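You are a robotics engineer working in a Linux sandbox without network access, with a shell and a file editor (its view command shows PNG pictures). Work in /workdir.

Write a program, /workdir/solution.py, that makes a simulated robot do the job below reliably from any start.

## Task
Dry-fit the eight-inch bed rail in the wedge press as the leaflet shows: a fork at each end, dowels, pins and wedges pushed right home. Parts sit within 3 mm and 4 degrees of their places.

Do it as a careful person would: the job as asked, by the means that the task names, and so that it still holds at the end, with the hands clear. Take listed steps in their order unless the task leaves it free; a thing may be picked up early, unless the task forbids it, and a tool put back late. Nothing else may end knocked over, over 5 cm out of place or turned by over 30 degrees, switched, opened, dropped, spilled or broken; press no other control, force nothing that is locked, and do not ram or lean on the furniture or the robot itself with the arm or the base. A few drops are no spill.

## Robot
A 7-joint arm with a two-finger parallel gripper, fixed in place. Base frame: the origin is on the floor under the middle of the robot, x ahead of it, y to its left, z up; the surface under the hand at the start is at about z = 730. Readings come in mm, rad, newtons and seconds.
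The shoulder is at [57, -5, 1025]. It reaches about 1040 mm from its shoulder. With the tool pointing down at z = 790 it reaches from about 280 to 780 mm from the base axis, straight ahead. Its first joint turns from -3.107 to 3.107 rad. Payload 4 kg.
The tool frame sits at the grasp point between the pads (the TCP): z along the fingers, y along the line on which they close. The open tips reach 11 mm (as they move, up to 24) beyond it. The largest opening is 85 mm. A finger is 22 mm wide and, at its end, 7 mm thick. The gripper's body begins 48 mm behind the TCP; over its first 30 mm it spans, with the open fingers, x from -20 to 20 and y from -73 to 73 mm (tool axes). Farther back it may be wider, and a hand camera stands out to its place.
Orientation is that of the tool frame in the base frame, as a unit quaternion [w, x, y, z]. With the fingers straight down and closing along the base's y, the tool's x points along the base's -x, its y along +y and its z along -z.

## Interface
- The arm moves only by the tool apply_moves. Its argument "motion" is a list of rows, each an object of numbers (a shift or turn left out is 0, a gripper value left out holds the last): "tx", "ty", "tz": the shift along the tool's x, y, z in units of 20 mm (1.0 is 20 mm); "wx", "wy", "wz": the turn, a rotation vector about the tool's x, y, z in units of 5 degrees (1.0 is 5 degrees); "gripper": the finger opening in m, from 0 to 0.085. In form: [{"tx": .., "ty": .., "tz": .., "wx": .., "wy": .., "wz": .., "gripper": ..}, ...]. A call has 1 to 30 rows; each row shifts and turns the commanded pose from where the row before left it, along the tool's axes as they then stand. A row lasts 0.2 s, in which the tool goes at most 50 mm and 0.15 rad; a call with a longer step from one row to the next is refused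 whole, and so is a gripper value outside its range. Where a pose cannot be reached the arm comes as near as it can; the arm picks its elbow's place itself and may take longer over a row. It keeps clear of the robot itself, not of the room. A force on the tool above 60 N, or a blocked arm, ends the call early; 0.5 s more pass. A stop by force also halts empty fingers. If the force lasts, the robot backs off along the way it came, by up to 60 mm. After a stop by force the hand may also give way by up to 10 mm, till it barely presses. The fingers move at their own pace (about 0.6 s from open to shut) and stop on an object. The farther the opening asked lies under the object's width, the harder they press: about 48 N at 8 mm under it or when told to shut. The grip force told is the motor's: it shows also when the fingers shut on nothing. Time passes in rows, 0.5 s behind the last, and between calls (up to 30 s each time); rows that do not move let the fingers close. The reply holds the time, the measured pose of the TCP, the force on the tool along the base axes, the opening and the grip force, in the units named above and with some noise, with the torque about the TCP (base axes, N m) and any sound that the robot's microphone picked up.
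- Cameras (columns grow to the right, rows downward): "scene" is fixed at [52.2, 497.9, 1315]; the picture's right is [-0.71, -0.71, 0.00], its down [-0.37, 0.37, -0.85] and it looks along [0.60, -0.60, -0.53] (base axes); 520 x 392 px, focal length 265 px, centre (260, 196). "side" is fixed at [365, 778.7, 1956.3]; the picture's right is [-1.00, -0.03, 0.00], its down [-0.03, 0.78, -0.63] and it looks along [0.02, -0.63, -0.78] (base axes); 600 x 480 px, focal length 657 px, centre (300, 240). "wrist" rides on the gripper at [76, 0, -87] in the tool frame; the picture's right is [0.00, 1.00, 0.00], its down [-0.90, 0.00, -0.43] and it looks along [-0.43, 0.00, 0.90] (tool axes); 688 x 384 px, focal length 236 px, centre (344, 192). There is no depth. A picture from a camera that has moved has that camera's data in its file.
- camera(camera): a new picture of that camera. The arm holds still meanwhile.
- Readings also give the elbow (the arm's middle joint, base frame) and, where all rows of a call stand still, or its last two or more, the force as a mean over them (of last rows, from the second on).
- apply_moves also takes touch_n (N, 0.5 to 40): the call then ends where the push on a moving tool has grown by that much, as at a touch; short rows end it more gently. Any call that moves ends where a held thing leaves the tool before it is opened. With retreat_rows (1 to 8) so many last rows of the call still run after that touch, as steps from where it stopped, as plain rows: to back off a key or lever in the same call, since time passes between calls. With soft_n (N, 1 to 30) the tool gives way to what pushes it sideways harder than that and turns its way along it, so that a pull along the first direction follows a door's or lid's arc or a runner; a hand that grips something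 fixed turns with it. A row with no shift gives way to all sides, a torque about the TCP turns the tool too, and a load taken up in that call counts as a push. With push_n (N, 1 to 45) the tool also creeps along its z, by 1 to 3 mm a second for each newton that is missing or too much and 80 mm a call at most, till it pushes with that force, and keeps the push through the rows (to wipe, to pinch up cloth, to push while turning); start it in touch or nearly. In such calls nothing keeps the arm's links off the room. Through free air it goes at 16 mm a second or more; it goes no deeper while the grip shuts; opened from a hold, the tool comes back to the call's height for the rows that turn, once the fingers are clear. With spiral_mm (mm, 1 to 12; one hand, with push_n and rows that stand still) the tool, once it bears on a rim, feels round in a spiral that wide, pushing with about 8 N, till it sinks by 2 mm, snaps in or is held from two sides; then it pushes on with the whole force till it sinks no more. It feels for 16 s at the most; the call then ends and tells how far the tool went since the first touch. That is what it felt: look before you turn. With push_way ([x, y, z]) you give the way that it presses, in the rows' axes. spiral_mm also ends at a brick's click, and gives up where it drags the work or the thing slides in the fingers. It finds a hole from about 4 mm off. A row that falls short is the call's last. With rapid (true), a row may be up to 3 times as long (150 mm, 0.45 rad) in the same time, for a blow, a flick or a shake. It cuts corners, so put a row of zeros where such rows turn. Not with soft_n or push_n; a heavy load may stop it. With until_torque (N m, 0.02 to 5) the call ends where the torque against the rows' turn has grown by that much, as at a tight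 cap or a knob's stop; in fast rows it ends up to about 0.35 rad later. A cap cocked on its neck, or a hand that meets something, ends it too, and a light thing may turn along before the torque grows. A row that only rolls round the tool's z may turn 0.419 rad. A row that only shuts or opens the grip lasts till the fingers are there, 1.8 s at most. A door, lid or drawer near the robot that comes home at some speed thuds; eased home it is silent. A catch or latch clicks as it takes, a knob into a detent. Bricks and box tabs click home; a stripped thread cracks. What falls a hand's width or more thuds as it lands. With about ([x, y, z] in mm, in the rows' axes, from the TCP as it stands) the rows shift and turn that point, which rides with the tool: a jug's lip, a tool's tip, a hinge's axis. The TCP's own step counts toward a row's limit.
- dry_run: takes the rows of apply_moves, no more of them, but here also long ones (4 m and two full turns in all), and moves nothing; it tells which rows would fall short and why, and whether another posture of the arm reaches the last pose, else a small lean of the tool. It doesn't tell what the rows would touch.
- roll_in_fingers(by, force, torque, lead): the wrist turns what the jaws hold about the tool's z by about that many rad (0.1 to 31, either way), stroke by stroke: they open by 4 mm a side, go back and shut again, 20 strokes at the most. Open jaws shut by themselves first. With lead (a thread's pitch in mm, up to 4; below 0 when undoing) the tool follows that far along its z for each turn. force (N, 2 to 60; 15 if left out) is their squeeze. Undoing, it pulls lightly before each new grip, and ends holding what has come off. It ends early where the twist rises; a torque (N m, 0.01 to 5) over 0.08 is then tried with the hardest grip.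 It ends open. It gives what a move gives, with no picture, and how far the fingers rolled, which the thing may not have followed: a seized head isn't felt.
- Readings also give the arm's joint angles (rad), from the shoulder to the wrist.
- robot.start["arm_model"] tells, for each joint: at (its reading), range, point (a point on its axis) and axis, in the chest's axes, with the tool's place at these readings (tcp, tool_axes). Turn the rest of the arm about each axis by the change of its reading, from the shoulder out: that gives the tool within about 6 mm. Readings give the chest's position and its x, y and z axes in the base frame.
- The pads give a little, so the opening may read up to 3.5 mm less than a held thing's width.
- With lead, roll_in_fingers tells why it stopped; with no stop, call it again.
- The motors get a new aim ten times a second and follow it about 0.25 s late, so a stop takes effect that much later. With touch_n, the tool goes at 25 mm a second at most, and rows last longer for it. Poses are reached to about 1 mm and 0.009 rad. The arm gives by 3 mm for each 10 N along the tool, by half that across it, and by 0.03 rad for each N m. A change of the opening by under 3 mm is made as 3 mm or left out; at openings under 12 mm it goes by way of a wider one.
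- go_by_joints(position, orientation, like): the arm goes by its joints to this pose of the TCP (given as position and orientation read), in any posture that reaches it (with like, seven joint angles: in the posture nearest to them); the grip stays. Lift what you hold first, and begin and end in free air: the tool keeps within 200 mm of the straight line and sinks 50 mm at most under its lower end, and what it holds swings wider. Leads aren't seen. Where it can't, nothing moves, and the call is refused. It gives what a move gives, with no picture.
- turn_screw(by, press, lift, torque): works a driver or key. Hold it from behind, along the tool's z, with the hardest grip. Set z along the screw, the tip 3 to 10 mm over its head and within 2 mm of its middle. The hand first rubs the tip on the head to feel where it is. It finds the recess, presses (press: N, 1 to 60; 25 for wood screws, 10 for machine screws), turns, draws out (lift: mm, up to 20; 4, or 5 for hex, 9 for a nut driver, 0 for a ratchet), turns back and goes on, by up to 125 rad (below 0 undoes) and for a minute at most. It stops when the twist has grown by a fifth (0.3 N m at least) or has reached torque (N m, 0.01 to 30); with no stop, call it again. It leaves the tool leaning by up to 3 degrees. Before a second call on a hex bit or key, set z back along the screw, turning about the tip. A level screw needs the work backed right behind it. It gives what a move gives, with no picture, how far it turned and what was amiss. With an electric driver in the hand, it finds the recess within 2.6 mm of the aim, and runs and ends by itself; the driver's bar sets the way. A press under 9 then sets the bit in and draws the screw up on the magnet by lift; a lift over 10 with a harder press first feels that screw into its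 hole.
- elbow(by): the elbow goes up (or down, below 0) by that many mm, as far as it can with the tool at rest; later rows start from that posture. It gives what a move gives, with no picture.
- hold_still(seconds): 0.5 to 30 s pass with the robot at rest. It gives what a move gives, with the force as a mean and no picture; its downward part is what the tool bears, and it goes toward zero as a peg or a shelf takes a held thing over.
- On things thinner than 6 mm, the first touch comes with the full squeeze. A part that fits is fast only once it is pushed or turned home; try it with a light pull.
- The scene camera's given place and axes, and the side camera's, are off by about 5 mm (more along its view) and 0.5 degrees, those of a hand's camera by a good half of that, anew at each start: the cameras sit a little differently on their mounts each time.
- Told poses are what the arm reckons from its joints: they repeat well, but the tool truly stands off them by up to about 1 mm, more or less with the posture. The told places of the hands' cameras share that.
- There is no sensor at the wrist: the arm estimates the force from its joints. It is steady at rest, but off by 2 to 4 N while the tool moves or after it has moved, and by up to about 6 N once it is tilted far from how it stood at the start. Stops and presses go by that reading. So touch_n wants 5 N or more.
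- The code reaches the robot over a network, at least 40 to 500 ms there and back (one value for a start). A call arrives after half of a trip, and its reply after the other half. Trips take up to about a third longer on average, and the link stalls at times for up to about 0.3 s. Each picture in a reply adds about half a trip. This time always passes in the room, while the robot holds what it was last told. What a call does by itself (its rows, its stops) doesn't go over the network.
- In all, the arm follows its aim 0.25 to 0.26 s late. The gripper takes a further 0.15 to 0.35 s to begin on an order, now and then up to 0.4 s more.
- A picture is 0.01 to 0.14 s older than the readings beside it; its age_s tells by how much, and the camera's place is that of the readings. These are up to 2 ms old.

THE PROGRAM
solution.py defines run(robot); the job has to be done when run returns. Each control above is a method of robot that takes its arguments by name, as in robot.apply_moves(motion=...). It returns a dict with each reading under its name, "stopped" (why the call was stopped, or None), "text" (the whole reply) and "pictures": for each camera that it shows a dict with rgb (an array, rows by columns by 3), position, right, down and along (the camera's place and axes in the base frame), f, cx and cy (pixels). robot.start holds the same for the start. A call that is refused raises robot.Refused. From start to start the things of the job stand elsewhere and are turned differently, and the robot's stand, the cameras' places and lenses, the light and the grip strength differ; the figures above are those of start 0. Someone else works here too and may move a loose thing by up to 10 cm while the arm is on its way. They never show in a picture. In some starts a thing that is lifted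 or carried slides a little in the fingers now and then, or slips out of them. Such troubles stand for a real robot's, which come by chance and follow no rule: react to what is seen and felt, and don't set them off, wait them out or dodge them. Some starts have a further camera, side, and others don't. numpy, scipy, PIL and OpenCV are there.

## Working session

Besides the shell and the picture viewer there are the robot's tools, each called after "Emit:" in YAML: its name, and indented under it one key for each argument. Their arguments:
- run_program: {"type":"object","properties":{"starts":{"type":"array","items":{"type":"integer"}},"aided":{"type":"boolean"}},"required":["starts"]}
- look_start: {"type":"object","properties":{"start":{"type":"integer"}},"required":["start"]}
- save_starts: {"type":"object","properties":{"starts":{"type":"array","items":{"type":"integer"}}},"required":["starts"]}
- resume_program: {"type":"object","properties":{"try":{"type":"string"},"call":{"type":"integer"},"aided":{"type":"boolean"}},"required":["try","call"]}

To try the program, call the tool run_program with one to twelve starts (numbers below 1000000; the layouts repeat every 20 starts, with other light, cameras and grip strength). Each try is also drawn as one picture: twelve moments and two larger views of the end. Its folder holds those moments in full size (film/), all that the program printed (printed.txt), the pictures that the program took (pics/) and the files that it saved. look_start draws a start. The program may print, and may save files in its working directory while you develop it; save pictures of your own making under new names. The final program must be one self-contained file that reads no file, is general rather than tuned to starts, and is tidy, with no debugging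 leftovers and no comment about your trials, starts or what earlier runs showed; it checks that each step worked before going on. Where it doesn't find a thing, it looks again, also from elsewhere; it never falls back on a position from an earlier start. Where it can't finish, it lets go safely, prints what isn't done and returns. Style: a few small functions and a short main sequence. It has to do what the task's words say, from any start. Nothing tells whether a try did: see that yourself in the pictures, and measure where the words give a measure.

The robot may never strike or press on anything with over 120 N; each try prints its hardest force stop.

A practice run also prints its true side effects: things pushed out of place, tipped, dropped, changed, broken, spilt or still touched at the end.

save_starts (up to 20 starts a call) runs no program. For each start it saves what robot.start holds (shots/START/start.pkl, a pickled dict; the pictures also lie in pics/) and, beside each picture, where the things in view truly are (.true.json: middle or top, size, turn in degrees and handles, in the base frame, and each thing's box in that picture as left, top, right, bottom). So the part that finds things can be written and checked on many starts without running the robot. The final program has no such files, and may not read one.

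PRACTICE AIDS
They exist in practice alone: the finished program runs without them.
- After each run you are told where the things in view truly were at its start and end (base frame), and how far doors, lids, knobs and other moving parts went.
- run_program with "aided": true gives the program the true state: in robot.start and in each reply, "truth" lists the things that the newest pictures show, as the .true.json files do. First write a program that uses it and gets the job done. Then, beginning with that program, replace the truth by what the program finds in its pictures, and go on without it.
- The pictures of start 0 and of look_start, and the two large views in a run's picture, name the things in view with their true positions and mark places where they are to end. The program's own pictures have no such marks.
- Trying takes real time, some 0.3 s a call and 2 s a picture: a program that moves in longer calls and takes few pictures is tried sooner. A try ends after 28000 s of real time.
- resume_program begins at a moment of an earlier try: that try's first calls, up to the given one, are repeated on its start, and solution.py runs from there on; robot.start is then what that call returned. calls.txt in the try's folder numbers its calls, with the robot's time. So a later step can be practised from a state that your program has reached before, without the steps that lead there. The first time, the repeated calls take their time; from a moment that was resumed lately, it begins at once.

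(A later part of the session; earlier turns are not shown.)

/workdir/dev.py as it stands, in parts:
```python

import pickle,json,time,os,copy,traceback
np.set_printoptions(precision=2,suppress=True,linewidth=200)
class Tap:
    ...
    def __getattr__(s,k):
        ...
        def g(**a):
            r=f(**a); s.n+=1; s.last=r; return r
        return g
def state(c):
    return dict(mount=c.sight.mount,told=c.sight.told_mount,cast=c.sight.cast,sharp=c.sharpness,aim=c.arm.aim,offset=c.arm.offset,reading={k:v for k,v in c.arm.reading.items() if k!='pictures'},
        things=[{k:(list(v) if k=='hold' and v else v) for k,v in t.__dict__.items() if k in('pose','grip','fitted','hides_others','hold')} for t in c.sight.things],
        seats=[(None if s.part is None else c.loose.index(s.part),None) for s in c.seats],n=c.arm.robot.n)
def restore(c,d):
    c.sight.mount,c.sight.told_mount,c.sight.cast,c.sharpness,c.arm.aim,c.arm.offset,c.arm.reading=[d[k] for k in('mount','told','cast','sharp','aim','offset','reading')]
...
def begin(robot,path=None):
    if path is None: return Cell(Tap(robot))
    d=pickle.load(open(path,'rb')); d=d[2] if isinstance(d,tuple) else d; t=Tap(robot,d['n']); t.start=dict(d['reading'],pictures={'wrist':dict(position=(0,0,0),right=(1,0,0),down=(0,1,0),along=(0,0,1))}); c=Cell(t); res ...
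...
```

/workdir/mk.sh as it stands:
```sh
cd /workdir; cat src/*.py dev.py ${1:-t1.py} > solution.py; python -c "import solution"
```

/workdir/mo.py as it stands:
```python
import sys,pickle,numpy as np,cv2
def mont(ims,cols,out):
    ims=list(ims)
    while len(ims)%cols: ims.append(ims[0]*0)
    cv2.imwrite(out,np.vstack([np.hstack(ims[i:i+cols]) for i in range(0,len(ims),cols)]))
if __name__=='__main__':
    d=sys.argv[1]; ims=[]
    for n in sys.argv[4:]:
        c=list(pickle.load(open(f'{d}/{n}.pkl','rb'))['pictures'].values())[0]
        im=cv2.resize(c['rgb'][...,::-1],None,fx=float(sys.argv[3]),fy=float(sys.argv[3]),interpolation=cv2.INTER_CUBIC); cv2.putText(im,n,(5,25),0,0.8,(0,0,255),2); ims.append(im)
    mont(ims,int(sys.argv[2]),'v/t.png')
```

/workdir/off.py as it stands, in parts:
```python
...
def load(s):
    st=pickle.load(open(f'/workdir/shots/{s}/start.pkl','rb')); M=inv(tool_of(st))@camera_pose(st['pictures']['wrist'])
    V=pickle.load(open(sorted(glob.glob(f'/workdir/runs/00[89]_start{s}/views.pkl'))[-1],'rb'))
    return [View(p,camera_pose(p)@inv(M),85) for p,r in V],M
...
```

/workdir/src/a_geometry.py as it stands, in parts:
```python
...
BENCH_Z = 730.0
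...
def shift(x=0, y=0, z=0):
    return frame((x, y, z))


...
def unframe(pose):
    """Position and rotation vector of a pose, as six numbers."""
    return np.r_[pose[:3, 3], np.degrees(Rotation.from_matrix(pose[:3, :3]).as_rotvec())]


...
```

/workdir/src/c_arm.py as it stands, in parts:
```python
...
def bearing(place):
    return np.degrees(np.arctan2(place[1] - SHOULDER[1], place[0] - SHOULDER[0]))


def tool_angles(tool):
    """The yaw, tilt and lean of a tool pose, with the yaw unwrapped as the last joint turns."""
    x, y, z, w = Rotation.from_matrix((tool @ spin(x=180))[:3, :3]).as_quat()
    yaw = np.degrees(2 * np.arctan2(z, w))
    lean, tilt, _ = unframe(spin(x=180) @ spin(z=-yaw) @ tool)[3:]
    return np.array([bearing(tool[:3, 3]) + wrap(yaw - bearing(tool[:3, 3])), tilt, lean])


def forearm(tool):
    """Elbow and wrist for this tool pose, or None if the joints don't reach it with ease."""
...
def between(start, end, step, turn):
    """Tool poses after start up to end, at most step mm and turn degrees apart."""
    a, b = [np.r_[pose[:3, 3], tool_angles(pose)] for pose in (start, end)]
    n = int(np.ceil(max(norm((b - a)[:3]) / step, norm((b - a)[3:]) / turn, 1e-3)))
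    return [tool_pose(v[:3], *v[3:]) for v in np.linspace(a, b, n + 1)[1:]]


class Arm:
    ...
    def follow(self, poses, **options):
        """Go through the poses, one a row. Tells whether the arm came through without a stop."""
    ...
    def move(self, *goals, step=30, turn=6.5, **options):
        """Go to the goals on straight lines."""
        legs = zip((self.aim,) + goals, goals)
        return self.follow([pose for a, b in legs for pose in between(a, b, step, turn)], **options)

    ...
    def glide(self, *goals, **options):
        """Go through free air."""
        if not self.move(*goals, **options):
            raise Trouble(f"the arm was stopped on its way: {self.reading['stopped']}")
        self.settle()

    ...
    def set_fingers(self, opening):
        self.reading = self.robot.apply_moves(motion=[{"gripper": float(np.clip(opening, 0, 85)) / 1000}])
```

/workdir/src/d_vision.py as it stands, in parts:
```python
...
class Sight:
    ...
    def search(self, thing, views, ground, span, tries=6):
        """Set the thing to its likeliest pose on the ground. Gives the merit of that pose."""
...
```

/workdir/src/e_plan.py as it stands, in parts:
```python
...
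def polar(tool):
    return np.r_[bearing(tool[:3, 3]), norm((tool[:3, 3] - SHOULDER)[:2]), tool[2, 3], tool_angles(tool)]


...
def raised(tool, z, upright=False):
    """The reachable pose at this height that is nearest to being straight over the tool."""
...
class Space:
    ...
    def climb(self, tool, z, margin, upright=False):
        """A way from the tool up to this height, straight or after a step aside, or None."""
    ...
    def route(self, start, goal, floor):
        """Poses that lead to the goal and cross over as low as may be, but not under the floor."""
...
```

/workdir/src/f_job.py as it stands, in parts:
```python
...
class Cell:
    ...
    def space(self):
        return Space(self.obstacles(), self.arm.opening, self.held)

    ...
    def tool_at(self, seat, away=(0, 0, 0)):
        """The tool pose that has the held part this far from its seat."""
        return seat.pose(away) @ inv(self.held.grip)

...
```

```bash
cd /workdir; cat > lg.sh <<'E'
# compact log: lg.sh rundir
grep -E "^  (press|in |seated|TROUBLE|find|SLID|PARK)|^GAVE|Error|Traceback|TRUE" $1/printed.txt | sed 's/  */ /g; s/\[ /[/g' | awk '/^ press/{printf "%s%s ", $2,($3=="False"?"!":""); next} /^ in /{sub(/\] \[.*/,"]"); printf "%s ", $0; next} /TRUE/{k=$4 $5 $6 $7; if(!(k in S)){S[k]=1; print}; next} {print}' | cut -c1-${2:-330}
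E
for d in runs/022*; do echo $d; sh lg.sh $d; done
```

```text
runs/022_start21
 in wide board (0, 0) [-0.15 -0.5 0.28 -0.04 0.07 -0.04]  seated 46 wide board 0.99 887 [0.46 -0.32 0.46 -0.04 -0.08 -0.01]
 in dowel (0, 0) [0.55 -0.33 13.08 -0.01 -0.09 0.03] 11.1/1 11.0/6 8.7/9 8.4/13 8.0/-1 7.0/4 6.8/9 6.0/13 5.6/17 5.2/21 4.7/27 4.2/31 -0.3/-0!  seated 87 dowel 0.83 65 [-1.14 0.08 0.01 -0. -0.01 0. ]
 in dowel (0, 0) [-1.2 -0.38 13.52 0.1 0.46 0.05] 10.7/1 8.7/4 8.5/9 7.4/-0 7.0/4 6.5/8 5.7/14 5.4/18 4.9/21 4.4/27 3.8/31 -1.9/27 -2.0/32  seated 128 dowel 0.85 64 [-0.37 0.09 -0.01 0. -0. 0. ]
 in dowel (0, 0) [0.32 -0.3 12.54 -0.09 0.13 0.05] 9.8/1 8.6/6 7.9/12 7.6/-0 7.4/4 7.0/9 5.9/14 5.4/19 4.9/23 -1.0/18 -1.1/24  seated 167 dowel 0.9 50 [0.7 -0.22 -0.02 0. 0.01 -0. ]
 in dowel (0, 0) [0.11 0.07 7.14 -0.24 -0.03 -0.04] 6.2/2 6.1/8 5.6/12 4.8/17 4.3/19 -1.6/15 -1.6/20  seated 201 dowel 0.85 50 [-0.07 0.02 0. 0. -0. 0. ]
 in dowel (0, 0) [0.96 -0.41 13.08 0.1 -0.26 0.22] 10.3/1 8.8/6 8.4/10 8.2/-0 7.4/6 7.2/11 6.3/14 6.0/18 5.4/23 5.0/28 4.4/33 -1.6/29 -1.7/34  seated 242 dowel 1.0 50 [0.16 0.07 0.01 -0. 0. 0. ]
 in dowel (0, 0) [-1.03 -0.33 12.13 0.09 0.26 -0.04] 11.1/2 11.1/10 8.8/10 8.0/14 7.0/2 6.9/8 6.4/13 6.0/17 5.3/23 4.8/27 4.2/32 -0.9/0!  seated 282 dowel 0.87 51 [0.15 0.12 -0. 0. 0. -0. ]
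 in narrow board (0, 0) [0.25 0.06 0.18 0.02 -0.02 -0.04]  seated 305 narrow board 0.97 662 [0.22 -0.17 0.09 0.06 -0.03 -0.08]
 TROUBLE lost 314 fork
 TRUE off 318 fork [67.61 -55.55 0.42] -133.0 0 [730.0, 834.0]
 find fork 0.88 [-390.62 -41.28 -1.18 -0. 0. 2.61]
 TROUBLE lost 330 fork
 find fork 0.9 [-389.97 -41.45 -0.27 -0. 0. 2.24]
 TROUBLE lost 345 fork
 find fork 0.91 [-390.36 -41.11 -0.82 -0. 0. 2.16]
 TROUBLE lost 361 fork
 find fork 0.92 [-390.37 -41.04 -0.69 -0. 0. 1.69]
 TROUBLE lost 377 fork
 find fork 0.9 [-390.18 -41.04 -0.81 -0. 0. 1.88]
 TROUBLE lost 393 fork
GAVE UP there is no clear way for the arm
runs/022_start26
 SLID
 in wide board (0, 0) [-0.38 -0.36 0.55 -0.05 0.12 0.19]  seated 46 wide board 0.95 851 [-1. -0.25 0.5 -0.14 0.19 0.09]
 in dowel (0, 0) [0.37 -0.35 5.74 -0.02 -0.23 -0.06] 5.9/2 5.6/7 5.2/14 4.8/18 -0.2/11 -0.3/15 -0.4/22  seated 80 dowel 0.88 62 [-0.53 0.46 0. -0. -0.01 -0. ]
 in dowel (0, 0) [-0.53 -0.93 7.96 0.05 -0.19 -0.2 ] 7.5/3 7.0/8 6.8/14 6.4/17 5.5/23 5.0/24 -0.4/21 -0.6/26  seated 115 dowel 0.74 63 [-0.01 0.16 0.01 -0. 0. -0. ]
 SLID
 in dowel (0, 0) [0.44 -0.5 7.16 0.08 -0.14 0.1 ] 6.6/2 6.5/7 6.3/13 6.1/18 5.5/21 0.2/18 0.1/22  seated 149 dowel 0.85 49 [0.71 0.06 0.03 0. 0.01 -0. ]
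 in dowel (0, 0) [-0.47 -0.93 12.82 0.08 0.28 0.19] 10.7/-0 9.4/4 8.1/9 7.8/13 8.1/4 7.9/9 7.6/12 6.9/16 6.3/20 5.8/24 5.2/29 -0.1/3!  seated 189 dowel 0.84 50 [0.51 -0.74 0.03 0. 0. -0. ]
 TROUBLE 202 the arm was stopped on its way: stopped in row 6: the held thing left the tool; the commanded pose is now the measured one 0.0
 find dowel 0.33 [-275.51 180.57 3.94 0. 0. -119.93]
GAVE UP the dowel is not found
runs/022_start34
 in wide board (0, 0) [4.91 0.2 27.61 0.13 -0.01 -0.2 ] 27.4/6 26.0/11 25.5/16 23.6/16 21.3/17 17.9/16 15.9/19 15.2/24 14.3/28  SLID
 in wide board (0.9, 0) [-4.17 -0.93 34.8 -0.2 0.45 0.02]  SLID
 in wide board (-0.9, 0) [-2.77 -0.77 43.23 -0.13 0.41 0.19]  SLID
 in wide board (0, 1.2) [-3.18 -1.56 42.69 -0.31 0.6 0.25]  SLID
 in wide board (0, -1.2) [-3.55 -0.78 43.4 -0.49 0.11 -0.11]  in wide board (1.8, 0) [-5.1 -0.14 20.84 -0.45 0.83 -0.29] 19.4/3 17.1/5 16.8/8 15.6/13 12.3/12 10.6/15 8.1/14 5.2/15 2.2/15 1.0/18 0.8/27  seated 84 wide board 0.89 844 [-0.5 -0.58 0.41 -0.23 -0.11 0.02]
 SLID
 in dowel (0, 0) [0.54 0.58 9.07 0.15 0.19 -0.18] 8.2/2 7.5/9 6.2/11 5.8/16 5.0/21 4.6/26 -0.6/22 -0.6/29  seated 119 dowel 0.65 61 [-1.03 0.44 0.02 -0. -0.01 0. ]
 in dowel (0, 0) [-0.91 -0.46 12.68 -0.06 0.1 0.27] 10.8/1 8.6/5 8.6/9 8.3/0 7.0/3 6.7/8 6.1/13 5.3/18 4.5/24 4.1/28 -1.4/23 -1.6/30  seated 159 dowel 0.72 61 [-0.02 0.55 0.01 -0. 0. -0. ]
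 in dowel (0, 0) [0.46 -0.77 8.04 -0.05 -0.08 -0.13] 7.1/3 6.8/8 6.3/13 5.7/17 4.9/22 -0.9/17 -0.9/22  seated 193 dowel 0.53 49 [0.03 -0.04 -0. 0. 0. -0. ]
 in dowel (0, 0) [-0.11 -1.29 7.6 -0.29 -0.15 0.2 ] 6.8/2 6.7/8 6.2/13 5.1/17 -0.3/11 -0.7/17  seated 226 dowel 0.63 49 [-0.1 0.28 -0.01 -0. 0. -0. ]
 SLID
 in dowel (0, 0) [-0.53 -1.04 12.7 0.11 -0.11 0.05] 11.8/4 11.1/9 9.4/12 8.6/16 9.2/-0 8.0/4 7.5/7 6.5/11 5.7/16 5.0/20 -0.5/14 -0.9/21  seated 266 dowel 0.9 50 [0.91 0.01 0.02 -0. 0.01 -0. ]
 in dowel (0, 0) [-0.2 -0.01 7.1 -0.21 0.19 0.06] 6.9/-1 5.7/3 5.6/10 4.8/13 -0.2/11 -0.3/16 -0.8/21  seated 300 dowel 0.99 49 [0.09 -0.11 0. 0. 0. -0. ]
 in narrow board (0, 0) [0.16 -0.59 -1. -0.05 -0.12 0.04]  seated 324 narrow board 0.95 654 [0.17 -0.52 -1.82 -0.05 0.03 0.08]
 SLID
 in fork (0, 0) [-0.55 -0.19 -1.49 -0.04 -0.12 0.02]  seated 346 fork 0.69 168 [-1.1 -0.35 -2.26 -0.03 -0.11 -0.03]
 SLID
 in fork (0, 0) [-0.85 0.36 -1.23 -0.04 0.1 0.08]  seated 367 fork 0.83 176 [-0.65 1.91 -2.55 -0.03 0.19 0.06]
 in batten (0, 0) [-1.58 -0.2 9.59 0.08 0.72 -0.11] 8.4/3 8.0/9 6.0/10 3.2/11 2.4/16  seated 393 batten 0.73 627 [0.45 0.52 1.19 -0.11 -0.98 0.04]
 in pin (0, 0) [0.6 -0.2 -0.04 -0.05 -0.01 0.2 ] 0.2/5 -0.1/11  seated 421 pin 0.86 204 [-0.35 -0.07 0.04 -0. -0. -0.02]
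 in pin (0, 0) [-0.03 -0.73 -0.1 0.28 0.11 -0.07] -0.3/7 -0.3/12  seated 449 pin 0.81 198 [0.29 0.1 0.03 0.01 -0. -0.16]
 in wedge (0, 0) [17.6 -0.1 1.01 0.12 0.07 -0.03] 3.9/1 1.6/1 0.9/4 0.7/9  seated 479 wedge 0.71 7 [0.58 0. 0.01 0. 0. 0. ]
 PARK wedge [181.15 150. ]
 TRUE off 499 wedge [-149.31 -5.99 -256.79] 90.0 0 [730.0, 750.0]
 find wedge 1.0 [181.23 150.37 -0.26 0. -0. 0.19]
 in wedge (0, 0) [-17.85 -0.07 1.27 0.13 0.13 -0.1 ] 3.3/-0 1.1/0 -0.1/3 -0.3/6 -0.4/12  seated 535 wedge 1.0 7 [-1.41 -0. -0.06 -0. 0.04 0. ]
runs/022_start37
 in wide board (0, 0) [-0.33 -0.11 0.51 0.07 -0.02 0.02]  seated 46 wide board 0.97 892 [-0.04 -0.03 0.54 0.02 -0.13 0.03]
 in dowel (0, 0) [-0.49 -1.33 6.49 -0.17 0.31 -0.02] 7.1/1 7.0/5 6.7/8 6.1/13 5.6/15 0.1/12 0.1/16 -0.0/20  seated 80 dowel 0.8 64 [-0.3 0.35 -0.01 -0. -0. 0. ]
 in dowel (0, 0) [-0.32 -0.67 5.74 -0.15 0.19 0.25] 6.2/2 6.0/6 5.7/12 5.0/15 4.4/17 -1.2/12 -1.4/16 -1.3/21  seated 115 dowel 0.69 64 [-0.57 0.05 -0.02 -0. -0. -0. ]
 in dowel (0, 0) [-0.45 -0.64 15.04 -0.44 0.11 -0.01] 14.5/5 14.1/7 13.5/11 12.6/14 6.7/11 6.7/13 7.6/4 7.3/8 7.2/13 7.1/16 6.9/19 6.6/23 6.3/27 6.0/31 5.8/32 5.2/36 -0.9/31 -0.9/36  seated 161 dowel 0.66 50 [0.76 -0.03 -0.02 0. 0.01 -0. ]
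 in dowel (0, 0) [-0.26 -1.09 11.44 0.03 0.12 -0.02] 11.3/7 10.5/11 7.8/12 7.1/15 7.8/2 7.7/5 7.6/9 7.5/14 7.0/16 6.6/19 6.3/24 6.0/27 5.6/31 4.9/36 4.7/38 -0.9/34 -1.0/38  seated 206 dowel 0.7 51 [-1.26 0.37 -0.02 -0. -0.01 -0. ]
 in dowel (0, 0) [-0.37 -0.01 6.83 -0.06 0.18 0.08] 7.3/3 7.2/8 6.8/12 6.6/16 5.9/18 5.3/21 -0.3/16 -0.4/20  seated 241 dowel 0.98 50 [0.02 0.25 0.01 -0. 0. -0. ]
 in dowel (0, 0) [-0.04 -0.91 11.47 -0.08 -0.29 0.08] 10.4/3 10.4/7 8.1/9 7.3/12 8.0/2 7.9/9 7.7/13 7.6/15 6.9/16 6.5/20 6.2/22 5.5/26 5.1/30 0.0/2!  seated 282 dowel 0.94 51 [-0.16 -0.47 0.01 0. -0. -0. ]
 in narrow board (0, 0) [0.18 -0.17 -1.43 -0.12 0.2 -0.03]  seated 306 narrow board 0.96 671 [0.03 -0.25 -1.82 -0.12 0.33 -0.12]
 SLID
 in fork (0, 0) [-1.13 -0.92 -0.97 -0.12 0.16 0.16]  seated 328 fork 0.81 343 [-1.22 0.18 -0.89 0.12 0.11 0.26]
 in fork (0, 0) [-0.58 -0.36 -0.53 -0. 0.03 0.1 ]  seated 349 fork 0.68 278 [0.12 -0.15 -1.52 -0. 0. 0.05]
 in batten (0, 0) [-0.24 -0.46 -1.09 0.05 0.08 0.08]  seated 369 batten 0.93 673 [-0.24 -0.48 -1.1 0.05 0.08 0.01]
 in pin (0, 0) [0.37 7.94 -1.24 -0. 0.13 -0.13] 8.1/1 4.6/2 1.4/1 0.4/4 0.4/10  seated 400 pin 0.9 181 [-0.61 -0.14 0.01 -0. -0. -0.04]
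 SLID
 in pin (0, 0) [-0.68 0.43 -0.45 0.37 0.2 0.05] 0.5/5 0.4/10  seated 427 pin 0.79 182 [0.23 0.05 0.09 0.01 0. -0.02]
 in wedge (0, 0) [17.96 -0.03 0.85 -0.12 0.12 -0.02] 4.2/-0 0.8/0 -0.6/3 -0.5/6 -0.6/9  seated 458 wedge 1.0 7 [0.19 0. -0.01 0. -0. 0. ]
 PARK wedge [141.15 150. ]
 TRUE off 467 wedge [7.19 -3.7 0.25] 64.0 0 [730.0, 750.0]
 TRUE off 480 wedge [-132.82 68.71 -256.96] 63.0 0 [730.0, 750.0]
 find wedge 0.86 [141.15 148.89 -0.47 0. 0. 18.17]
 SLID
 in wedge (0, 0) [-17.81 -0.25 -0.01 0.19 0.03 -0.06] 4.3/0 1.0/2 0.7/4 0.5/8 0.4/11  seated 516 wedge 0.0 0 [-0.38 -0. 0. 0. -0. -0. ]
```

```bash
cd /workdir; awk '/^== 8/,/find fork/' runs/022_start21/printed.txt | cut -c1-150; sed -n '305,318p' runs/022_start21/calls.txt; echo; awk '/^== 0/,/^== 1/' runs/022_start34/printed.txt | grep -v "reg \[" | sed 's/  */ /g' | cut -c1-150 | head -50; grep -B1 SLID runs/022_start26/printed.txt | cut -c1-150
```

```text
== 8 call 305 t=510.7 cpu=44
  hold fork 1.3 [-133.15   -0.07   -0.08] 60
        miss [-338.76    3.3  -168.1     0.54   24.82    0.95]
        reg [ 0.11  0.2   0.16 -0.01  0.   -0.02]
   sees 309 fork 0.89 181 [ 0.4   0.31 -0.   -0.    0.   -0.5 ]
        miss [-337.83    5.49 -218.15    0.6    24.93    0.41]
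        reg [ 0.23  0.02  0.16 -0.01  0.   -0.03]
   sees 311 fork 0.99 182 [ 0.81 -0.   -0.   -0.    0.    0.25]
  shut 60.8 0.0 [ 0.1 -0.7  0.1]
        miss [-355.3     3.46 -259.32    0.88   24.46    0.7 ]
  TROUBLE lost 314 fork
        miss [ -0.49  -0.08 -41.8    1.02  23.87   0.05]
        miss [253.85 -10.84   5.43 -25.03   4.26 138.76]
        reg [-0.1  -0.06  0.19 -0.01 -0.01 -0.01]
   TRUE off 318 fork [ 67.61 -55.55   0.42] -133.0 0 [730.0, 834.0]
        miss [  49.98 -318.55   -1.06  -11.01   16.45   49.14]
        reg [ 0.24 -0.06  0.18 -0.01 -0.01 -0.01]
   TRUE off 320 fork [ 67.61 -55.55   0.42] -133.0 0 [730.0, 834.0]
        miss [-357.53  -21.55   -2.16    3.83   19.23  -40.01]
        reg [ 0.06 -0.02  0.18 -0.01 -0.01 -0.01]
   TRUE off 322 fork [ 67.61 -55.55   0.42] -133.0 0 [730.0, 834.0]
  find fork 0.88 [-390.62  -41.28   -1.18   -0.      0.      2.61]
305 510.9 s camera
306 512.5 s apply_moves
307 516.0 s apply_moves
308 516.9 s apply_moves
309 517.1 s camera
310 519.1 s apply_moves
311 519.3 s camera
312 520.3 s apply_moves
313 521.2 s apply_moves
314 522.5 s apply_moves
315 524.2 s apply_moves
316 526.7 s apply_moves
317 528.6 s apply_moves
318 528.9 s camera

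== 0 call 22 t=43.5 cpu=25
sharp 0.8295992889182597
 hold wide board 1.3 [-0.09 -0.03 -0.07] 34
 miss [ 0.05 -0.95 -0.81 -0.03 -0.18 0.25]
 sees 26 wide board 1.16 840 [-0.04 -0.88 -0.02 0. 0. 0.01]
 miss [-0.19 0.22 0.2 -0.02 -0.22 0.26]
 sees 28 wide board 1.13 845 [-0. -0.19 -0.05 0. 0. 0. ]
 shut 19.7 41.9 [ 1. -0.5 1.6]
 miss [-0.69 0.6 -0.07 -0.06 -0.19 -0.3 ]
 miss [ 0.41 0.42 0.35 -0.04 -0.12 -0.2 ]
 true held 34 wide board [ 0.36 -1.57 -0.56] tilt 0
 grip 34 wide board 0.95 872 [-0.1 -0.08 -0. -0. 0.01 0.18] free 0.95 [-0.11 -0.08 0.04 -0. 0.05 0.18] 19.7
 miss [-0.4 -0.17 0.25 0.3 -0.08 -0.22]
 true held 37 wide board [-0.25 -0.77 0.32] tilt 1
 grip 37 wide board 0.91 872 [-0.03 -0.06 0.03 -0. 0. -0.02] free 0.91 [-0.05 -0.06 0.07 -0. 0.02 -0.02] 19.7
 miss [-0.39 0.49 0.38 0.29 -0.1 -0.24]
 true held 39 wide board [-0.34 -1.2 -0.19] tilt 1
 grip 39 wide board 0.85 871 [-0.03 -0.02 0.06 -0. -0.01 -0.03] free 0.86 [-0.13 -0.02 0.11 -0. -0.13 -0.02] 19.7
 miss [ 0.15 0.44 0.05 0.29 -0.07 0.23]
 true held 41 wide board [-0.93 -1.58 -0.37] tilt 1
 grip 41 wide board 0.89 870 [-0.01 -0.01 0.04 0. -0.01 -0.01] free 0.89 [-0.09 -0.01 0.05 0. -0.14 -0.01] 19.7
 mouth [ 0.08 0.45 0.09 -0.11 0.03 -0.27]
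 in wide board (0, 0) [ 4.91 0.2 27.61 0.13 -0.01 -0.2 ] [ 0.1 -0.8 -4.1] stopped in row 1: th
 press 27.4/6 True [ -4.01 -0.57 -27.41 -0.21 -0.26 0.2 ] [-8.2 0.4 -6.1]
 press 26.0/11 True [ -4.51 -0.48 -26.01 0.2 -0.34 -0.04] [-17.8 0.89 -10.6 ]
 press 25.5/16 True [ -4.51 -0.48 -25.51 0.04 -0.66 -0.37] [-27. 0.69 -15.81]
 press 23.6/16 True [ -2.61 -0.48 -23.61 0.36 -0.5 -0.12] [-31.3 0.29 -15.81]
 press 21.3/17 True [ -0.31 -0.48 -21.3 0.12 -0.26 -0.12] [-31.2 0.19 -16.81]
 press 17.9/16 True [ 0.39 -0.48 -17.9 0.12 0.23 -0.12] [-30.5 -0.21 -15.71]
 press 15.9/19 True [ 0.19 -0.28 -15.9 0.28 0.39 -0.12] [-29.49 -0.61 -19.41]
 press 15.2/24 True [ 1.39 -0.48 -15.2 0.04 0.15 -0.12] [-26.99 -0.7 -23.81]
 press 14.3/28 True [ 2.19 -0.88 -14.3 0.04 -0.01 0.12] [-22.99 0. -28.01]
 miss [ 0.07 0.12 -0.04 0.05 0.16 0.1 ]
 true held 55 wide board [-6.88 -0.63 -5.56] tilt 8
 grip 55 wide board 0.05 871 [-0. 0.31 -0.02 0. -0. -0. ] free 0.71 [-2.49 -0.15 -6. -0. 7.6 -0.07] 19.7
 SLID
 mouth [-12.07 0.59 7. 0.08 7.89 -0.06]
 in wide board (0.9, 0) [-4.17 -0.93 34.8 -0.2 0.45 0.02] [ 0.9 0.1 -4.2] stopped in row 13: t
 miss [ 1.25 -0.23 -1. -0.02 0.53 0.37]
 true held 58 wide board [-7.99 -1.42 1.29] tilt 4
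 grip 58 wide board 0.35 874 [-0.02 -0.14 -0.07 -0. 0.01 -0.2 ] free 0.68 [-0.48 0.21 -0.05 0. 2.81 0.07] 19.7
 SLID
 mouth [-7.42 1.84 1.04 0.13 3.51 -0.35]
 in wide board (-0.9, 0) [-2.77 -0.77 43.23 -0.13 0.41 0.19] [ 1.3 -0.9 -4.6] stopped in row 6: th
 miss [ 2.1 0.4 0.53 0.26 0.43 -0.23]
 true held 61 wide board [-7.96 -1. 2.76] tilt 4
 grip 61 wide board 0.37 854 [-0.01 0.3 -0.07 0. 0.01 0.24] free 0.67 [-0.71 -0.01 0.31 0. 2.79 0.01] 19.7
 SLID
 mouth [-7.25 -0.23 -1.23 -0.13 3.43 0.28]
 in wide board (0, 1.2) [-3.18 -1.56 42.69 -0.31 0.6 0.25] [ 1.4 -1.1 -3.4] stopped in row 7: th
   grip 37 wide board 0.39 898 [ 0.01 -0.64  0.06 -0.   -0.   -0.11] free 0.9 [ 0.05  0.01 11.12 -0.    0.12 -0.1 ] 19.5
  SLID
--
   grip 130 dowel 0.58 96 [ 0.08 -0.03  0.07 -0.   -0.   -0.  ] free 0.73 [ 0.45  0.19 -0.13 -0.    0.08 -0.  ] 9.6
  SLID
```

```bash
cd /workdir; python - <<'E'
s=open('dev.py').read()
s=s.replace("r=f(**a); s.n+=1; s.last=r; return r","""r=f(**a); s.n+=1; s.last=r
            if k=='apply_moves':
                t=[l for l in r['text'].split('\\n') if l and not re.match(r'(time_s|position|orientation|wrist_|opening|gripper_force|joint angles|elbow|chest)',l)]
                t=' | '.join(t)
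                if t and (VERB or re.search('short|reach|limit|thud|click|sound|block|left the',t)): print('  TEXT',s.n,t[:400],np.array(r['joint angles']))
            return r""").replace("import pickle,","VERB=False\nimport re,pickle,")
open('dev.py','w').write(s)
E
cat > t2.py <<'E'
VERB=True
def run(robot):
    c=begin(robot,'/workdir/runs/022_start21/state_8.pkl')
    plan=c.plan(c.seats[8]); hold=plan.hold
    near = plan.pose @ hold.tool @ shift(z=-45)
    c.arm.set_fingers(60)
    goal=c.space().climb(near, max(near[2, 3] + 50, BENCH_Z + 170), 20)[-1]
    way=c.space().route(c.arm.aim,goal,900)
    for p in way: print(polar(p))
    c.arm.glide(*way); print(polar(c.arm.tool))
E
sh mk.sh t2.py; python sh.py 022_start26 2 2 150,60,540,340 201 205r 207r 209r
```

```text
(no output)
```

Emit:
resume_program:
  try: "022_start21"
  call: 305

```text
start 21: the program ran to its end; ended at 517 s after 3 calls; force stops 2, the hardest at 60 N; side effects: none; picture: runs/023_start21/film.png
truly, at the start (base frame, mm): wide cherry board middle [595.0, -35.0, 805.0], turned -45.0 degrees; narrow cherry board middle [550.0, -210.0, 765.0], turned -94.0 degrees; shouldered batten middle [288.0, -117.0, 741.0], turned 54.0 degrees; walnut fork middle [40.0, -556.0, 782.0], turned -158.0 degrees; steel pin middle [143.0, -487.0, 755.0], turned -135.0 degrees; red wedge middle [347.0, -179.0, 740.0], turned 53.0 degrees; walnut fork middle [108.0, -610.0, 782.0], turned -133.0 degrees; steel pin middle [105.0, -524.0, 755.0], turned -135.0 degrees; red wedge middle [266.0, -278.0, 740.0], turned 47.0 degrees; fluted dowel middle [37.0, -385.0, 756.0], turned -135.0 degrees; fluted dowel middle [6.0, -416.0, 756.0], turned -135.0 degrees; fluted dowel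 middle [-25.0, -447.0, 756.0], turned -135.0 degrees; fluted dowel middle [68.0, -416.0, 756.0], turned -135.0 degrees; fluted dowel middle [37.0, -447.0, 756.0], turned -135.0 degrees; fluted dowel middle [6.0, -478.0, 756.0], turned -135.0 degrees
truly, at the end (base frame, mm): wide cherry board middle [355.0, -305.0, 815.0], turned -135.0 degrees; narrow cherry board middle [355.0, -306.0, 916.0], turned 45.0 degrees; shouldered batten middle [288.0, -117.0, 741.0], turned 54.0 degrees; walnut fork middle [40.0, -556.0, 782.0], turned -158.0 degrees; steel pin middle [143.0, -487.0, 755.0], turned -135.0 degrees; red wedge middle [347.0, -179.0, 740.0], turned 53.0 degrees; walnut fork middle [108.0, -610.0, 782.0], turned -133.0 degrees; steel pin middle [105.0, -524.0, 755.0], turned -135.0 degrees; red wedge middle [266.0, -278.0, 740.0], turned 47.0 degrees; fluted dowel middle [270.0, -390.0, 881.0], turned 15.0 degrees; fluted dowel middle [304.0, -356.0, 881.0], turned -15.0 degrees; fluted dowel middle [338.0, -322.0, 881.0], turned -164.0 degrees; fluted dowel middle [440.0, -221.0, 881.0], turned -136.0 degrees; fluted dowel middle [406.0, -255.0, 881.0], turned -165.0 degrees; fluted dowel middle [372.0, -288.0, 881.0], turned 15.0 degrees
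  TEXT 306 mean force: [0.85, -1.56, -0.06] | joints allow a turn about the tool's z of: [2.443, -4.712] | stops so far: 2, the hardest at 60 N [-2.87 -1.27 -1.23  1.64 -0.83  1.53 -0.83]
[ -43.42  424.06  965.55 -135.07   30.02    0.02]
[ -43.42  424.06  965.55 -135.07   30.02    0.02]
[ -43.42  424.06 1105.55 -135.07   30.02    0.02]
[ -43.42  424.06 1105.55 -135.07   30.02    0.02]
[ -57.42  481.65 1105.55 -134.43   19.99   -0.02]
[ -71.41  539.23 1105.55 -133.79    9.96   -0.05]
[ -85.4   596.82 1105.55 -133.15   -0.07   -0.08]
[ -85.4   596.82 1105.55 -133.15   -0.07   -0.08]
[ -85.4   610.72  922.91 -133.15   -0.07   -0.08]
[ -85.4   610.72  922.91 -133.15   -0.07   -0.08]
  TEXT 307 out of reach, approached as far as the arm can: row 11 (row 11: joint 1 at its end (1 is at the shoulder); short by 6.0 mm and 0.017 rad) | joints allow a turn about the tool's z of: [2.094, -4.014] | stops so far: 2, the hardest at 60 N [-3.06 -0.77 -1.53  1.3  -0.43  1.55 -0.98]
  TEXT 308 out of reach, approached as far as the arm can: row 1 (row 1: joint 1 at its end (1 is at the shoulder); short by 10.0 mm and 0.017 rad) | joints allow a turn about the tool's z of: [2.094, -4.014] | stops so far: 2, the hardest at 60 N [-3.06 -0.72 -1.62  1.35 -0.36  1.46 -1.03]
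        miss [-338.55    3.38 -168.2     0.54   24.82    0.95]
[ -52.29  454.83 1091.61 -134.11   24.73    0.67]
```

View /workdir/v/t.png

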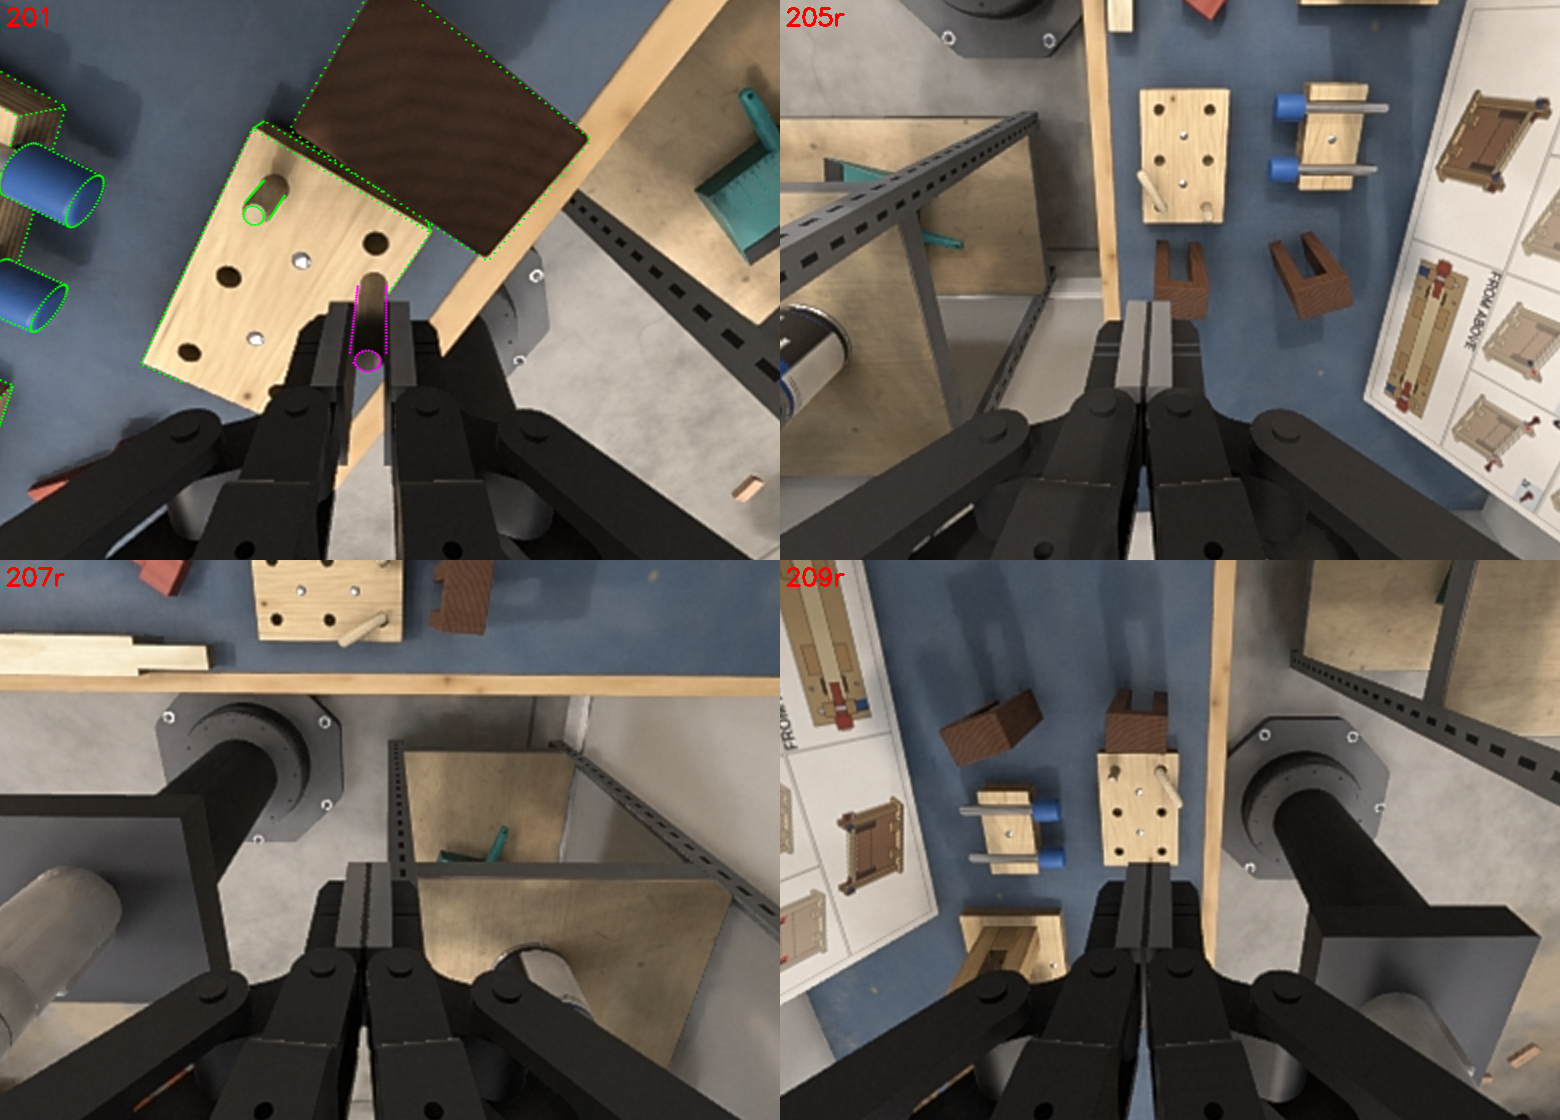

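```bash
cd /workdir; cat > jh.py <<'E'
from sh import *
for run in sys.argv[2:]:
    print(run)
    for f in sorted(glob.glob(f'runs/{run}/look_*.pkl'))[::int(sys.argv[1])]:
        p,tool,d=pickle.load(open(f,'rb')); r=d['reading']; fa=forearm(tool)
        print(f[-8:-4],np.array(r['joint angles']),polar(tool)[:5].round(),'elbow',np.round(r['elbow']),'' if fa is None else round(norm(fa[0]-r['elbow'])))
E
python jh.py 2 022_start21 | sed 's/  */ /g' | head -42; python jh.py 9 022_start34 022_start37 | sed 's/  */ /g'; python - <<'E'
import pickle,numpy as np
np.set_printoptions(precision=3,suppress=True)
st=pickle.load(open('/workdir/shots/0/start.pkl','rb')); print(st['arm_model'])
E
```

```text
022_start21
0002 [-1.16 0.17 0.04 1.43 0.25 1.59 -1.77] [ -80. 380. 1130. -170. 15.] elbow [ 85. -69. 1439.] 3
0006 [-0.27 0.22 -0.61 1.41 0.38 1.63 -1.9 ] [ -0. 380. 1131. -90. 15.] elbow [ 144. -30. 1436.] 47
0010 [-0.97 0.57 -1.26 1.31 0.35 1.33 0.59] [ -5. 501. 1112. 44. 20.] elbow [ 178. -189. 1382.] 161
0014 [-1.78 0.59 -1.29 1.27 0.57 1.67 1.39] [ -63. 447. 1102. 45. -0.] elbow [ 2. -223. 1377.] 165
0018 [-0.94 0.37 -0.65 1.3 0.22 1.54 -2.04] [ -29. 440. 1101. -135. -0.] elbow [ 144. -125. 1418.] 69
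0022 [-1.76 0.47 -0.39 1.18 0.32 1.43 -0.98] [ -92. 531. 1082. -135. 10.] elbow [ 18. -185. 1401.] 48
0028 [-0.47 0.78 -0.77 1.37 0.55 1.21 -1.13] [ -4. 536. 908. -45. -0.] elbow [ 319. -139. 1326.] 127
0034 [-0.47 0.78 -0.76 1.37 0.55 1.2 -1.13] [ -4. 535. 907. -45. -0.] elbow [ 318. -140. 1327.] 128
0039 [-1.12 0.44 -0.45 1.74 0.22 1.02 -1.76] [ -46. 425. 935. -135. 0.] elbow [ 131. -161. 1407.] 61
0046 [-1.11 0.48 -0.43 1.79 0.25 0.93 -1.78] [ -46. 424. 902. -135. 0.] elbow [ 140. -174. 1399.] 64
0052 [-1.92 0.79 -0.39 1.58 0.21 1.18 -0.36] [ -94. 406. 828. -105. -20.] elbow [ -46. -276. 1324.] 76
0058 [-1.93 0.75 -0.4 1.64 0.2 1.15 -0.36] [ -94. 391. 831. -105. -20.] elbow [ -44. -266. 1334.] 76
0063 [-1.47 0.62 -1. 1.75 0.9 1.29 0.94] [-61. 441. 939. 45. -20.] elbow [ 77. -241. 1370.] 159
0091 [-1.93 0.67 -0.33 1.51 -0.02 1.26 -0.71] [ -91. 430. 899. -135. -20.] elbow [ -36. -241. 1356.] 57
0096 [-1.9 0.83 -0.31 1.64 0.01 0.97 -0.7 ] [ -89. 420. 786. -134. -20.] elbow [ -45. -290. 1311.] 64
0102 [-1.17 0.42 -0.5 1.7 -0.17 1.06 -1.56] [ -32. 435. 974. -135. -20.] elbow [ 120. -158. 1410.] 65
0128 [-1.08 0.41 -0.49 1.71 -0.08 1.02 -1.69] [ -31. 436. 966. -135. -15.] elbow [ 133. -148. 1412.] 63
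0134 [-1.97 0.59 -0.38 1.89 0.31 0.72 0.1 ] [-97. 420. 832. -75. -0.] elbow [ -34. -211. 1376.] 66
0140 [-1.96 0.58 -0.37 1.9 0.31 0.72 0.1 ] [-97. 420. 833. -75. 0.] elbow [ -32. -210. 1378.] 65
0145 [-1.58 0.57 -0.94 1.7 0.5 1.13 1.29] [-55. 432. 941. 45. 0.] elbow [ 49. -224. 1381.] 140
0171 [-1.85 0.51 -0.33 1.72 0.2 0.95 -0.39] [ -93. 448. 899. -105. -0.] elbow [ -2. -195. 1392.] 52
0176 [-1.79 0.7 -0.26 1.84 0.28 0.64 -0.46] [ -93. 447. 787. -105. -0.] elbow [ -5. -262. 1348.] 52
0182 [-0.99 0.39 -0.46 1.66 0.18 1.13 -1.86] [ -38. 427. 976. -135. -0.] elbow [ 140. -134. 1416.] 56
0201 [-0.94 0.4 -0.43 1.67 0.19 1.11 -1.9 ] [ -36. 429. 966. -135. 0.] elbow [ 150. -134. 1414.] 55
0207 [-1.95 0.63 -0.29 1.77 0.24 0.78 -0.29] [-101. 455. 833. -105. -0.] elbow [ -36. -227. 1366.] 53
0213 [-1.94 0.63 -0.27 1.77 0.22 0.78 -0.28] [-101. 455. 833. -105. -0.] elbow [ -33. -227. 1366.] 49
0218 [-1.16 0.42 -0.42 1.73 0.19 1.03 -1.67] [ -49. 425. 941. -135. -0.] elbow [ 122. -158. 1410.] 56
0246 [-1.91 0.58 -0.34 1.61 0.21 0.99 -0.33] [ -97. 480. 898. -105. -0.] elbow [ -21. -214. 1378.] 55
0251 [-1.85 0.75 -0.27 1.71 0.28 0.73 -0.4 ] [ -96. 481. 788. -105. -0.] elbow [ -26. -273. 1333.] 56
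0257 [-1.42 0.52 -0.99 1.66 0.46 1.22 1.11] [-44. 424. 976. 45. -0.] elbow [ 82. -205. 1392.] 137
0282 [-1.38 0.54 -0.98 1.67 0.48 1.19 1.08] [-43. 425. 965. 45. -0.] elbow [ 91. -209. 1389.] 138
0287 [-1.09 1.23 -1.08 1.11 0.5 1.39 1.76] [-26. 543. 830. 86. 30.] elbow [ 235. -354. 1169.] 187
0293 [-1.09 1.21 -1.1 1.18 0.5 1.35 1.71] [-23. 535. 835. 86. 30.] elbow [ 235. -351. 1178.] 196
0298 [-2.9 -1.23 -1.21 1.63 -0.81 1.53 -0.8 ] [ -45. 424. 983. -135. 30.] elbow [ 445. 107. 1158.] 382
0305 [-2.87 -1.27 -1.23 1.64 -0.83 1.53 -0.83] [ -43. 425. 966. -135. 30.] elbow [ 446. 118. 1145.] 385
0311 [-3.06 -0.8 -1.5 1.35 -0.47 1.51 -0.94] [ -52. 456. 1092. -134. 25.] elbow [ 363. 36. 1315.] 247
0320 [-3.06 -0.66 -1.5 1.49 -0.56 1.37 -0.15] [ -55. 462. 1092. -94. 19.] elbow [ 322. 32. 1353.] 233
0325 [-3.06 -0.66 -1.5 1.48 -0.56 1.37 -0.16] [ -55. 463. 1093. -95. 19.] elbow [ 322. 32. 1353.] 233
0333 [-3.06 -0.6 -1.5 1.36 -0.51 1.49 -0.19] [ -53. 455. 1135. -93. 18.] elbow [ 302. 32. 1368.] 213
0337 [-3.06 -0.6 -1.5 1.36 -0.51 1.49 -0.18] [ -54. 456. 1136. -93. 18.] elbow [ 301. 30. 1368.] 212
0342 [-3.06 -0.6 -1.5 1.36 -0.51 1.49 -0.18] [ -54. 456. 1136. -93. 18.] elbow [ 301. 30. 1368.] 212
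022_start34
0002 [-0.63 0.2 0.72 1.45 0.13 1.56 -1.63] [ -80. 380. 1129. -170. 15.] elbow [ 125. -56. 1437.] 40
0020 [ 0.03 0.12 0.16 1.63 0.33 1.36 -1.5 ] [ -22. 385. 1097. -90. 20.] elbow [ 110. -4. 1443.] 2
0055 [ 0.1 0.28 0.18 2. -0.06 0.86 -1.46] [ -2. 356. 915. -90. 0.] elbow [ 178. 6. 1429.] 11
0096 [-0.84 0.66 0.26 1.77 -0.16 1.09 0.15] [-58. 357. 832. -59. -20.] elbow [ 228. -197. 1357.] 39
0136 [ 0.11 0.26 -0.03 1.95 -0.2 0.92 -1.59] [ 16. 369. 940. -90. -9.] elbow [ 167. 6. 1432.] 9
0197 [-0.7 0.43 0.37 1.85 -0.19 0.9 0.12] [-56. 412. 900. -60. -0.] elbow [ 191. -119. 1407.] 41
0235 [-0.83 0.69 0.29 1.85 -0.3 0.65 0.25] [-59. 448. 788. -60. 0.] elbow [ 236. -202. 1349.] 46
0281 [ 0.1 0.19 0.13 1.89 -0.02 1.05 -1.53] [ -1. 356. 973. -90. 1.] elbow [ 142. 2. 1438.] 3
0319 [ 0.06 0.2 0.12 1.9 -0.02 1.04 -1.5 ] [ -3. 355. 970. -90. 0.] elbow [ 143. -0. 1437.] 3
0350 [-0.63 0.7 0.35 1.27 -0.23 1.21 -0.38] [-47. 558. 923. -78. 0.] elbow [ 277. -166. 1345.] 44
0375 [-0.59 0.68 0.21 2.47 -0.96 0.55 0.18] [-14. 199. 758. -90. -25.] elbow [ 278. -152. 1351.] 35
0407 [ 0.01 -0.15 -0.26 2.12 -0.33 1.11 -0.14] [ 36. 262. 1017. -0. 0.] elbow [ -5. -6. 1441.] 16
0449 [-0.6 0.08 -0.01 1.75 0. 1.31 0.59] [ -34. 340. 1054. -0. 0.] elbow [ 86. -24. 1444.] 6
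0484 [ 0.06 0.44 -0.42 2.35 0.44 0.43 2.11] [ 23. 281. 813. 170. -0.] elbow [ 236. 5. 1407.] 64
0512 [ 0.61 0.58 -0.13 2.42 0.43 0.17 0.42] [ 41. 274. 759. 90. -0.] elbow [ 250. 126. 1378.] 31
022_start37
0002 [-1.06 0.18 0.17 1.43 0.23 1.59 -1.74] [ -80. 380. 1131. -170. 15.] elbow [ 92. -68. 1439.] 5
0020 [-1.11 0.51 -0.07 1.06 0.37 1.48 -1.32] [ -72. 560. 1102. -135. 20.] elbow [ 147. -187. 1391.] 14
0046 [-1.14 0.81 -0.18 1.13 0.14 1.21 -1.39] [ -60. 596. 898. -135. -0.] elbow [ 181. -278. 1317.] 32
0086 [-1.66 1.18 -0.48 0.62 0.46 1.57 0.07] [-89. 638. 832. -75. -10.] elbow [ 19. -386. 1186.] 56
0127 [-1.85 1. -0.46 1.02 0.41 1.2 0.12] [-95. 629. 832. -75. -0.] elbow [ -43. -338. 1254.] 75
0178 [-1.1 0.76 -0.36 1.12 0.26 1.31 -1.59] [ -53. 582. 941. -135. 0.] elbow [ 185. -260. 1331.] 55
0244 [-1.72 1.13 -0.35 0.46 0.31 1.58 -0.27] [ -95. 691. 899. -105. -0.] elbow [ -2. -375. 1205.] 32
0291 [-0.82 0.94 -0.52 1.35 0.5 0.99 -0.58] [-32. 568. 797. -45. -0.] elbow [ 284. -251. 1277.] 99
0318 [-1.62 1.15 -0.17 0.55 0.39 1.19 -0.72] [ -95. 782. 873. -126. 20.] elbow [ 35. -382. 1199.] 23
0344 [-1.08 0.73 -0.08 0.85 0.48 1.47 -1.36] [ -71. 639. 1055. -135. 25.] elbow [ 187. -250. 1339.] 16
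0372 [-1.66 1. -0.43 0.77 0.36 1.42 0.55] [-87. 655. 899. -46. -0.] elbow [ 24. -352. 1253.] 56
0408 [-1.64 1.3 -0.41 0.52 0.4 1.35 0.67] [-89. 710. 769. -44. 1.] elbow [ 26. -403. 1141.] 43
0441 [-0.83 0.79 -0.7 0.86 0.48 1.62 1.11] [ -33. 587. 1032. 45. -0.] elbow [ 255. -223. 1324.] 86
0482 [-1.19 0.15 -0.35 1.57 0.05 1.44 0.06] [ -51. 365. 1090. -45. -0.] elbow [ 77. -57. 1441.] 23
{'at': [-0.57788, 0.31416, 0.37891, 1.18333, -0.11502, 1.6626, -2.2136], 'range': [[-3.05433, 3.05433], [-2.19911, 2.19911], [-3.05433, 3.05433], [0.03491, 2.53073], [-3.05433, 3.05433], [-2.04204, 2.04204], [-3.05433, 3.05433]], 'point': [[60.0, 0.0, -128.4], [57.1, -4.5, 0.0], [108.0, -45.4, 200.1], [167.6, -77.1, 399.4], [296.9, -239.6, 418.2], [360.2, -324.0, 428.1], [360.5, -324.2, 260.7]], 'axis': [[0.0, 0.0, 1.0], [0.5463, 0.8376, 0.0], [-0.2588, 0.1688, -0.9511], [0.8022, 0.586, -0.1143], [-0.5959, 0.7976, -0.0936], [0.8011, 0.5985, -0.0001], [-0.0011, 0.0017, 1.0]], 'slides': [False, False, False, False, False, False, False], 'tcp': [360.7, -324.4, 118.6], 'tool_axes': [[-1.0, 0.0012, -0.0011], [0.0012, 1.0, -0.0017], [0.0011, -0.0017, -1.0]]}
```

```bash
cd /workdir; sed -n '288,300p' runs/022_start21/calls.txt; cat > t2.py <<'E'
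VERB=True
def show(c,k):
    r=c.arm.reading; print(k,r['time_s'],np.array(r['joint angles']),np.round(r['elbow']),round(norm(forearm(c.arm.tool)[0]-r['elbow'])),unframe(inv(c.arm.aim)@c.arm.tool),r['text'].split('\n')[0][:150])
def run(robot):
    c=begin(robot,'/workdir/runs/022_start21/look_0293.pkl'); a=c.arm; seat=c.seats[7]
    show(c,'start'); a.reading=a.robot.elbow(by=300); show(c,'elbow')
    way=c.space().route(a.aim,c.tool_at(seat,seat.lead[0]),900)
    ps=[p for x,y in zip([a.aim]+way,way) for p in between(x,y,30,6.5)]
    for i in range(0,len(ps),10):
        a.follow(ps[i:i+10]); show(c,polar(a.aim)[:5].round())
    a.reading=a.robot.elbow(by=300); show(c,'elbow')
    a.glide(raised(a.aim,1200,True)); show(c,'up')
    t=inv(a.offset)@a.aim; q=np.roll(Rotation.from_matrix(t[:3,:3]).as_quat(),1); b=np.radians(bearing(t[:3,3]))
    a.reading=a.robot.go_by_joints(position=t[:3,3].tolist(),orientation=q.tolist(),like=[b,0.4,0,1.4,0,1.4,np.radians(tool_angles(t)[0])-b]); show(c,'joints')
    a.move(shift(z=-10)@a.aim); show(c,'after')
E
sh mk.sh t2.py
```

```text
288 480.7 s apply_moves
289 482.2 s apply_moves
290 482.3 s camera
291 483.5 s apply_moves
292 484.4 s apply_moves
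293 484.6 s camera
294 492.4 s apply_moves
295 498.7 s apply_moves
296 498.9 s camera
297 502.4 s apply_moves
298 502.5 s camera
299 503.9 s apply_moves
300 504.1 s camera
```

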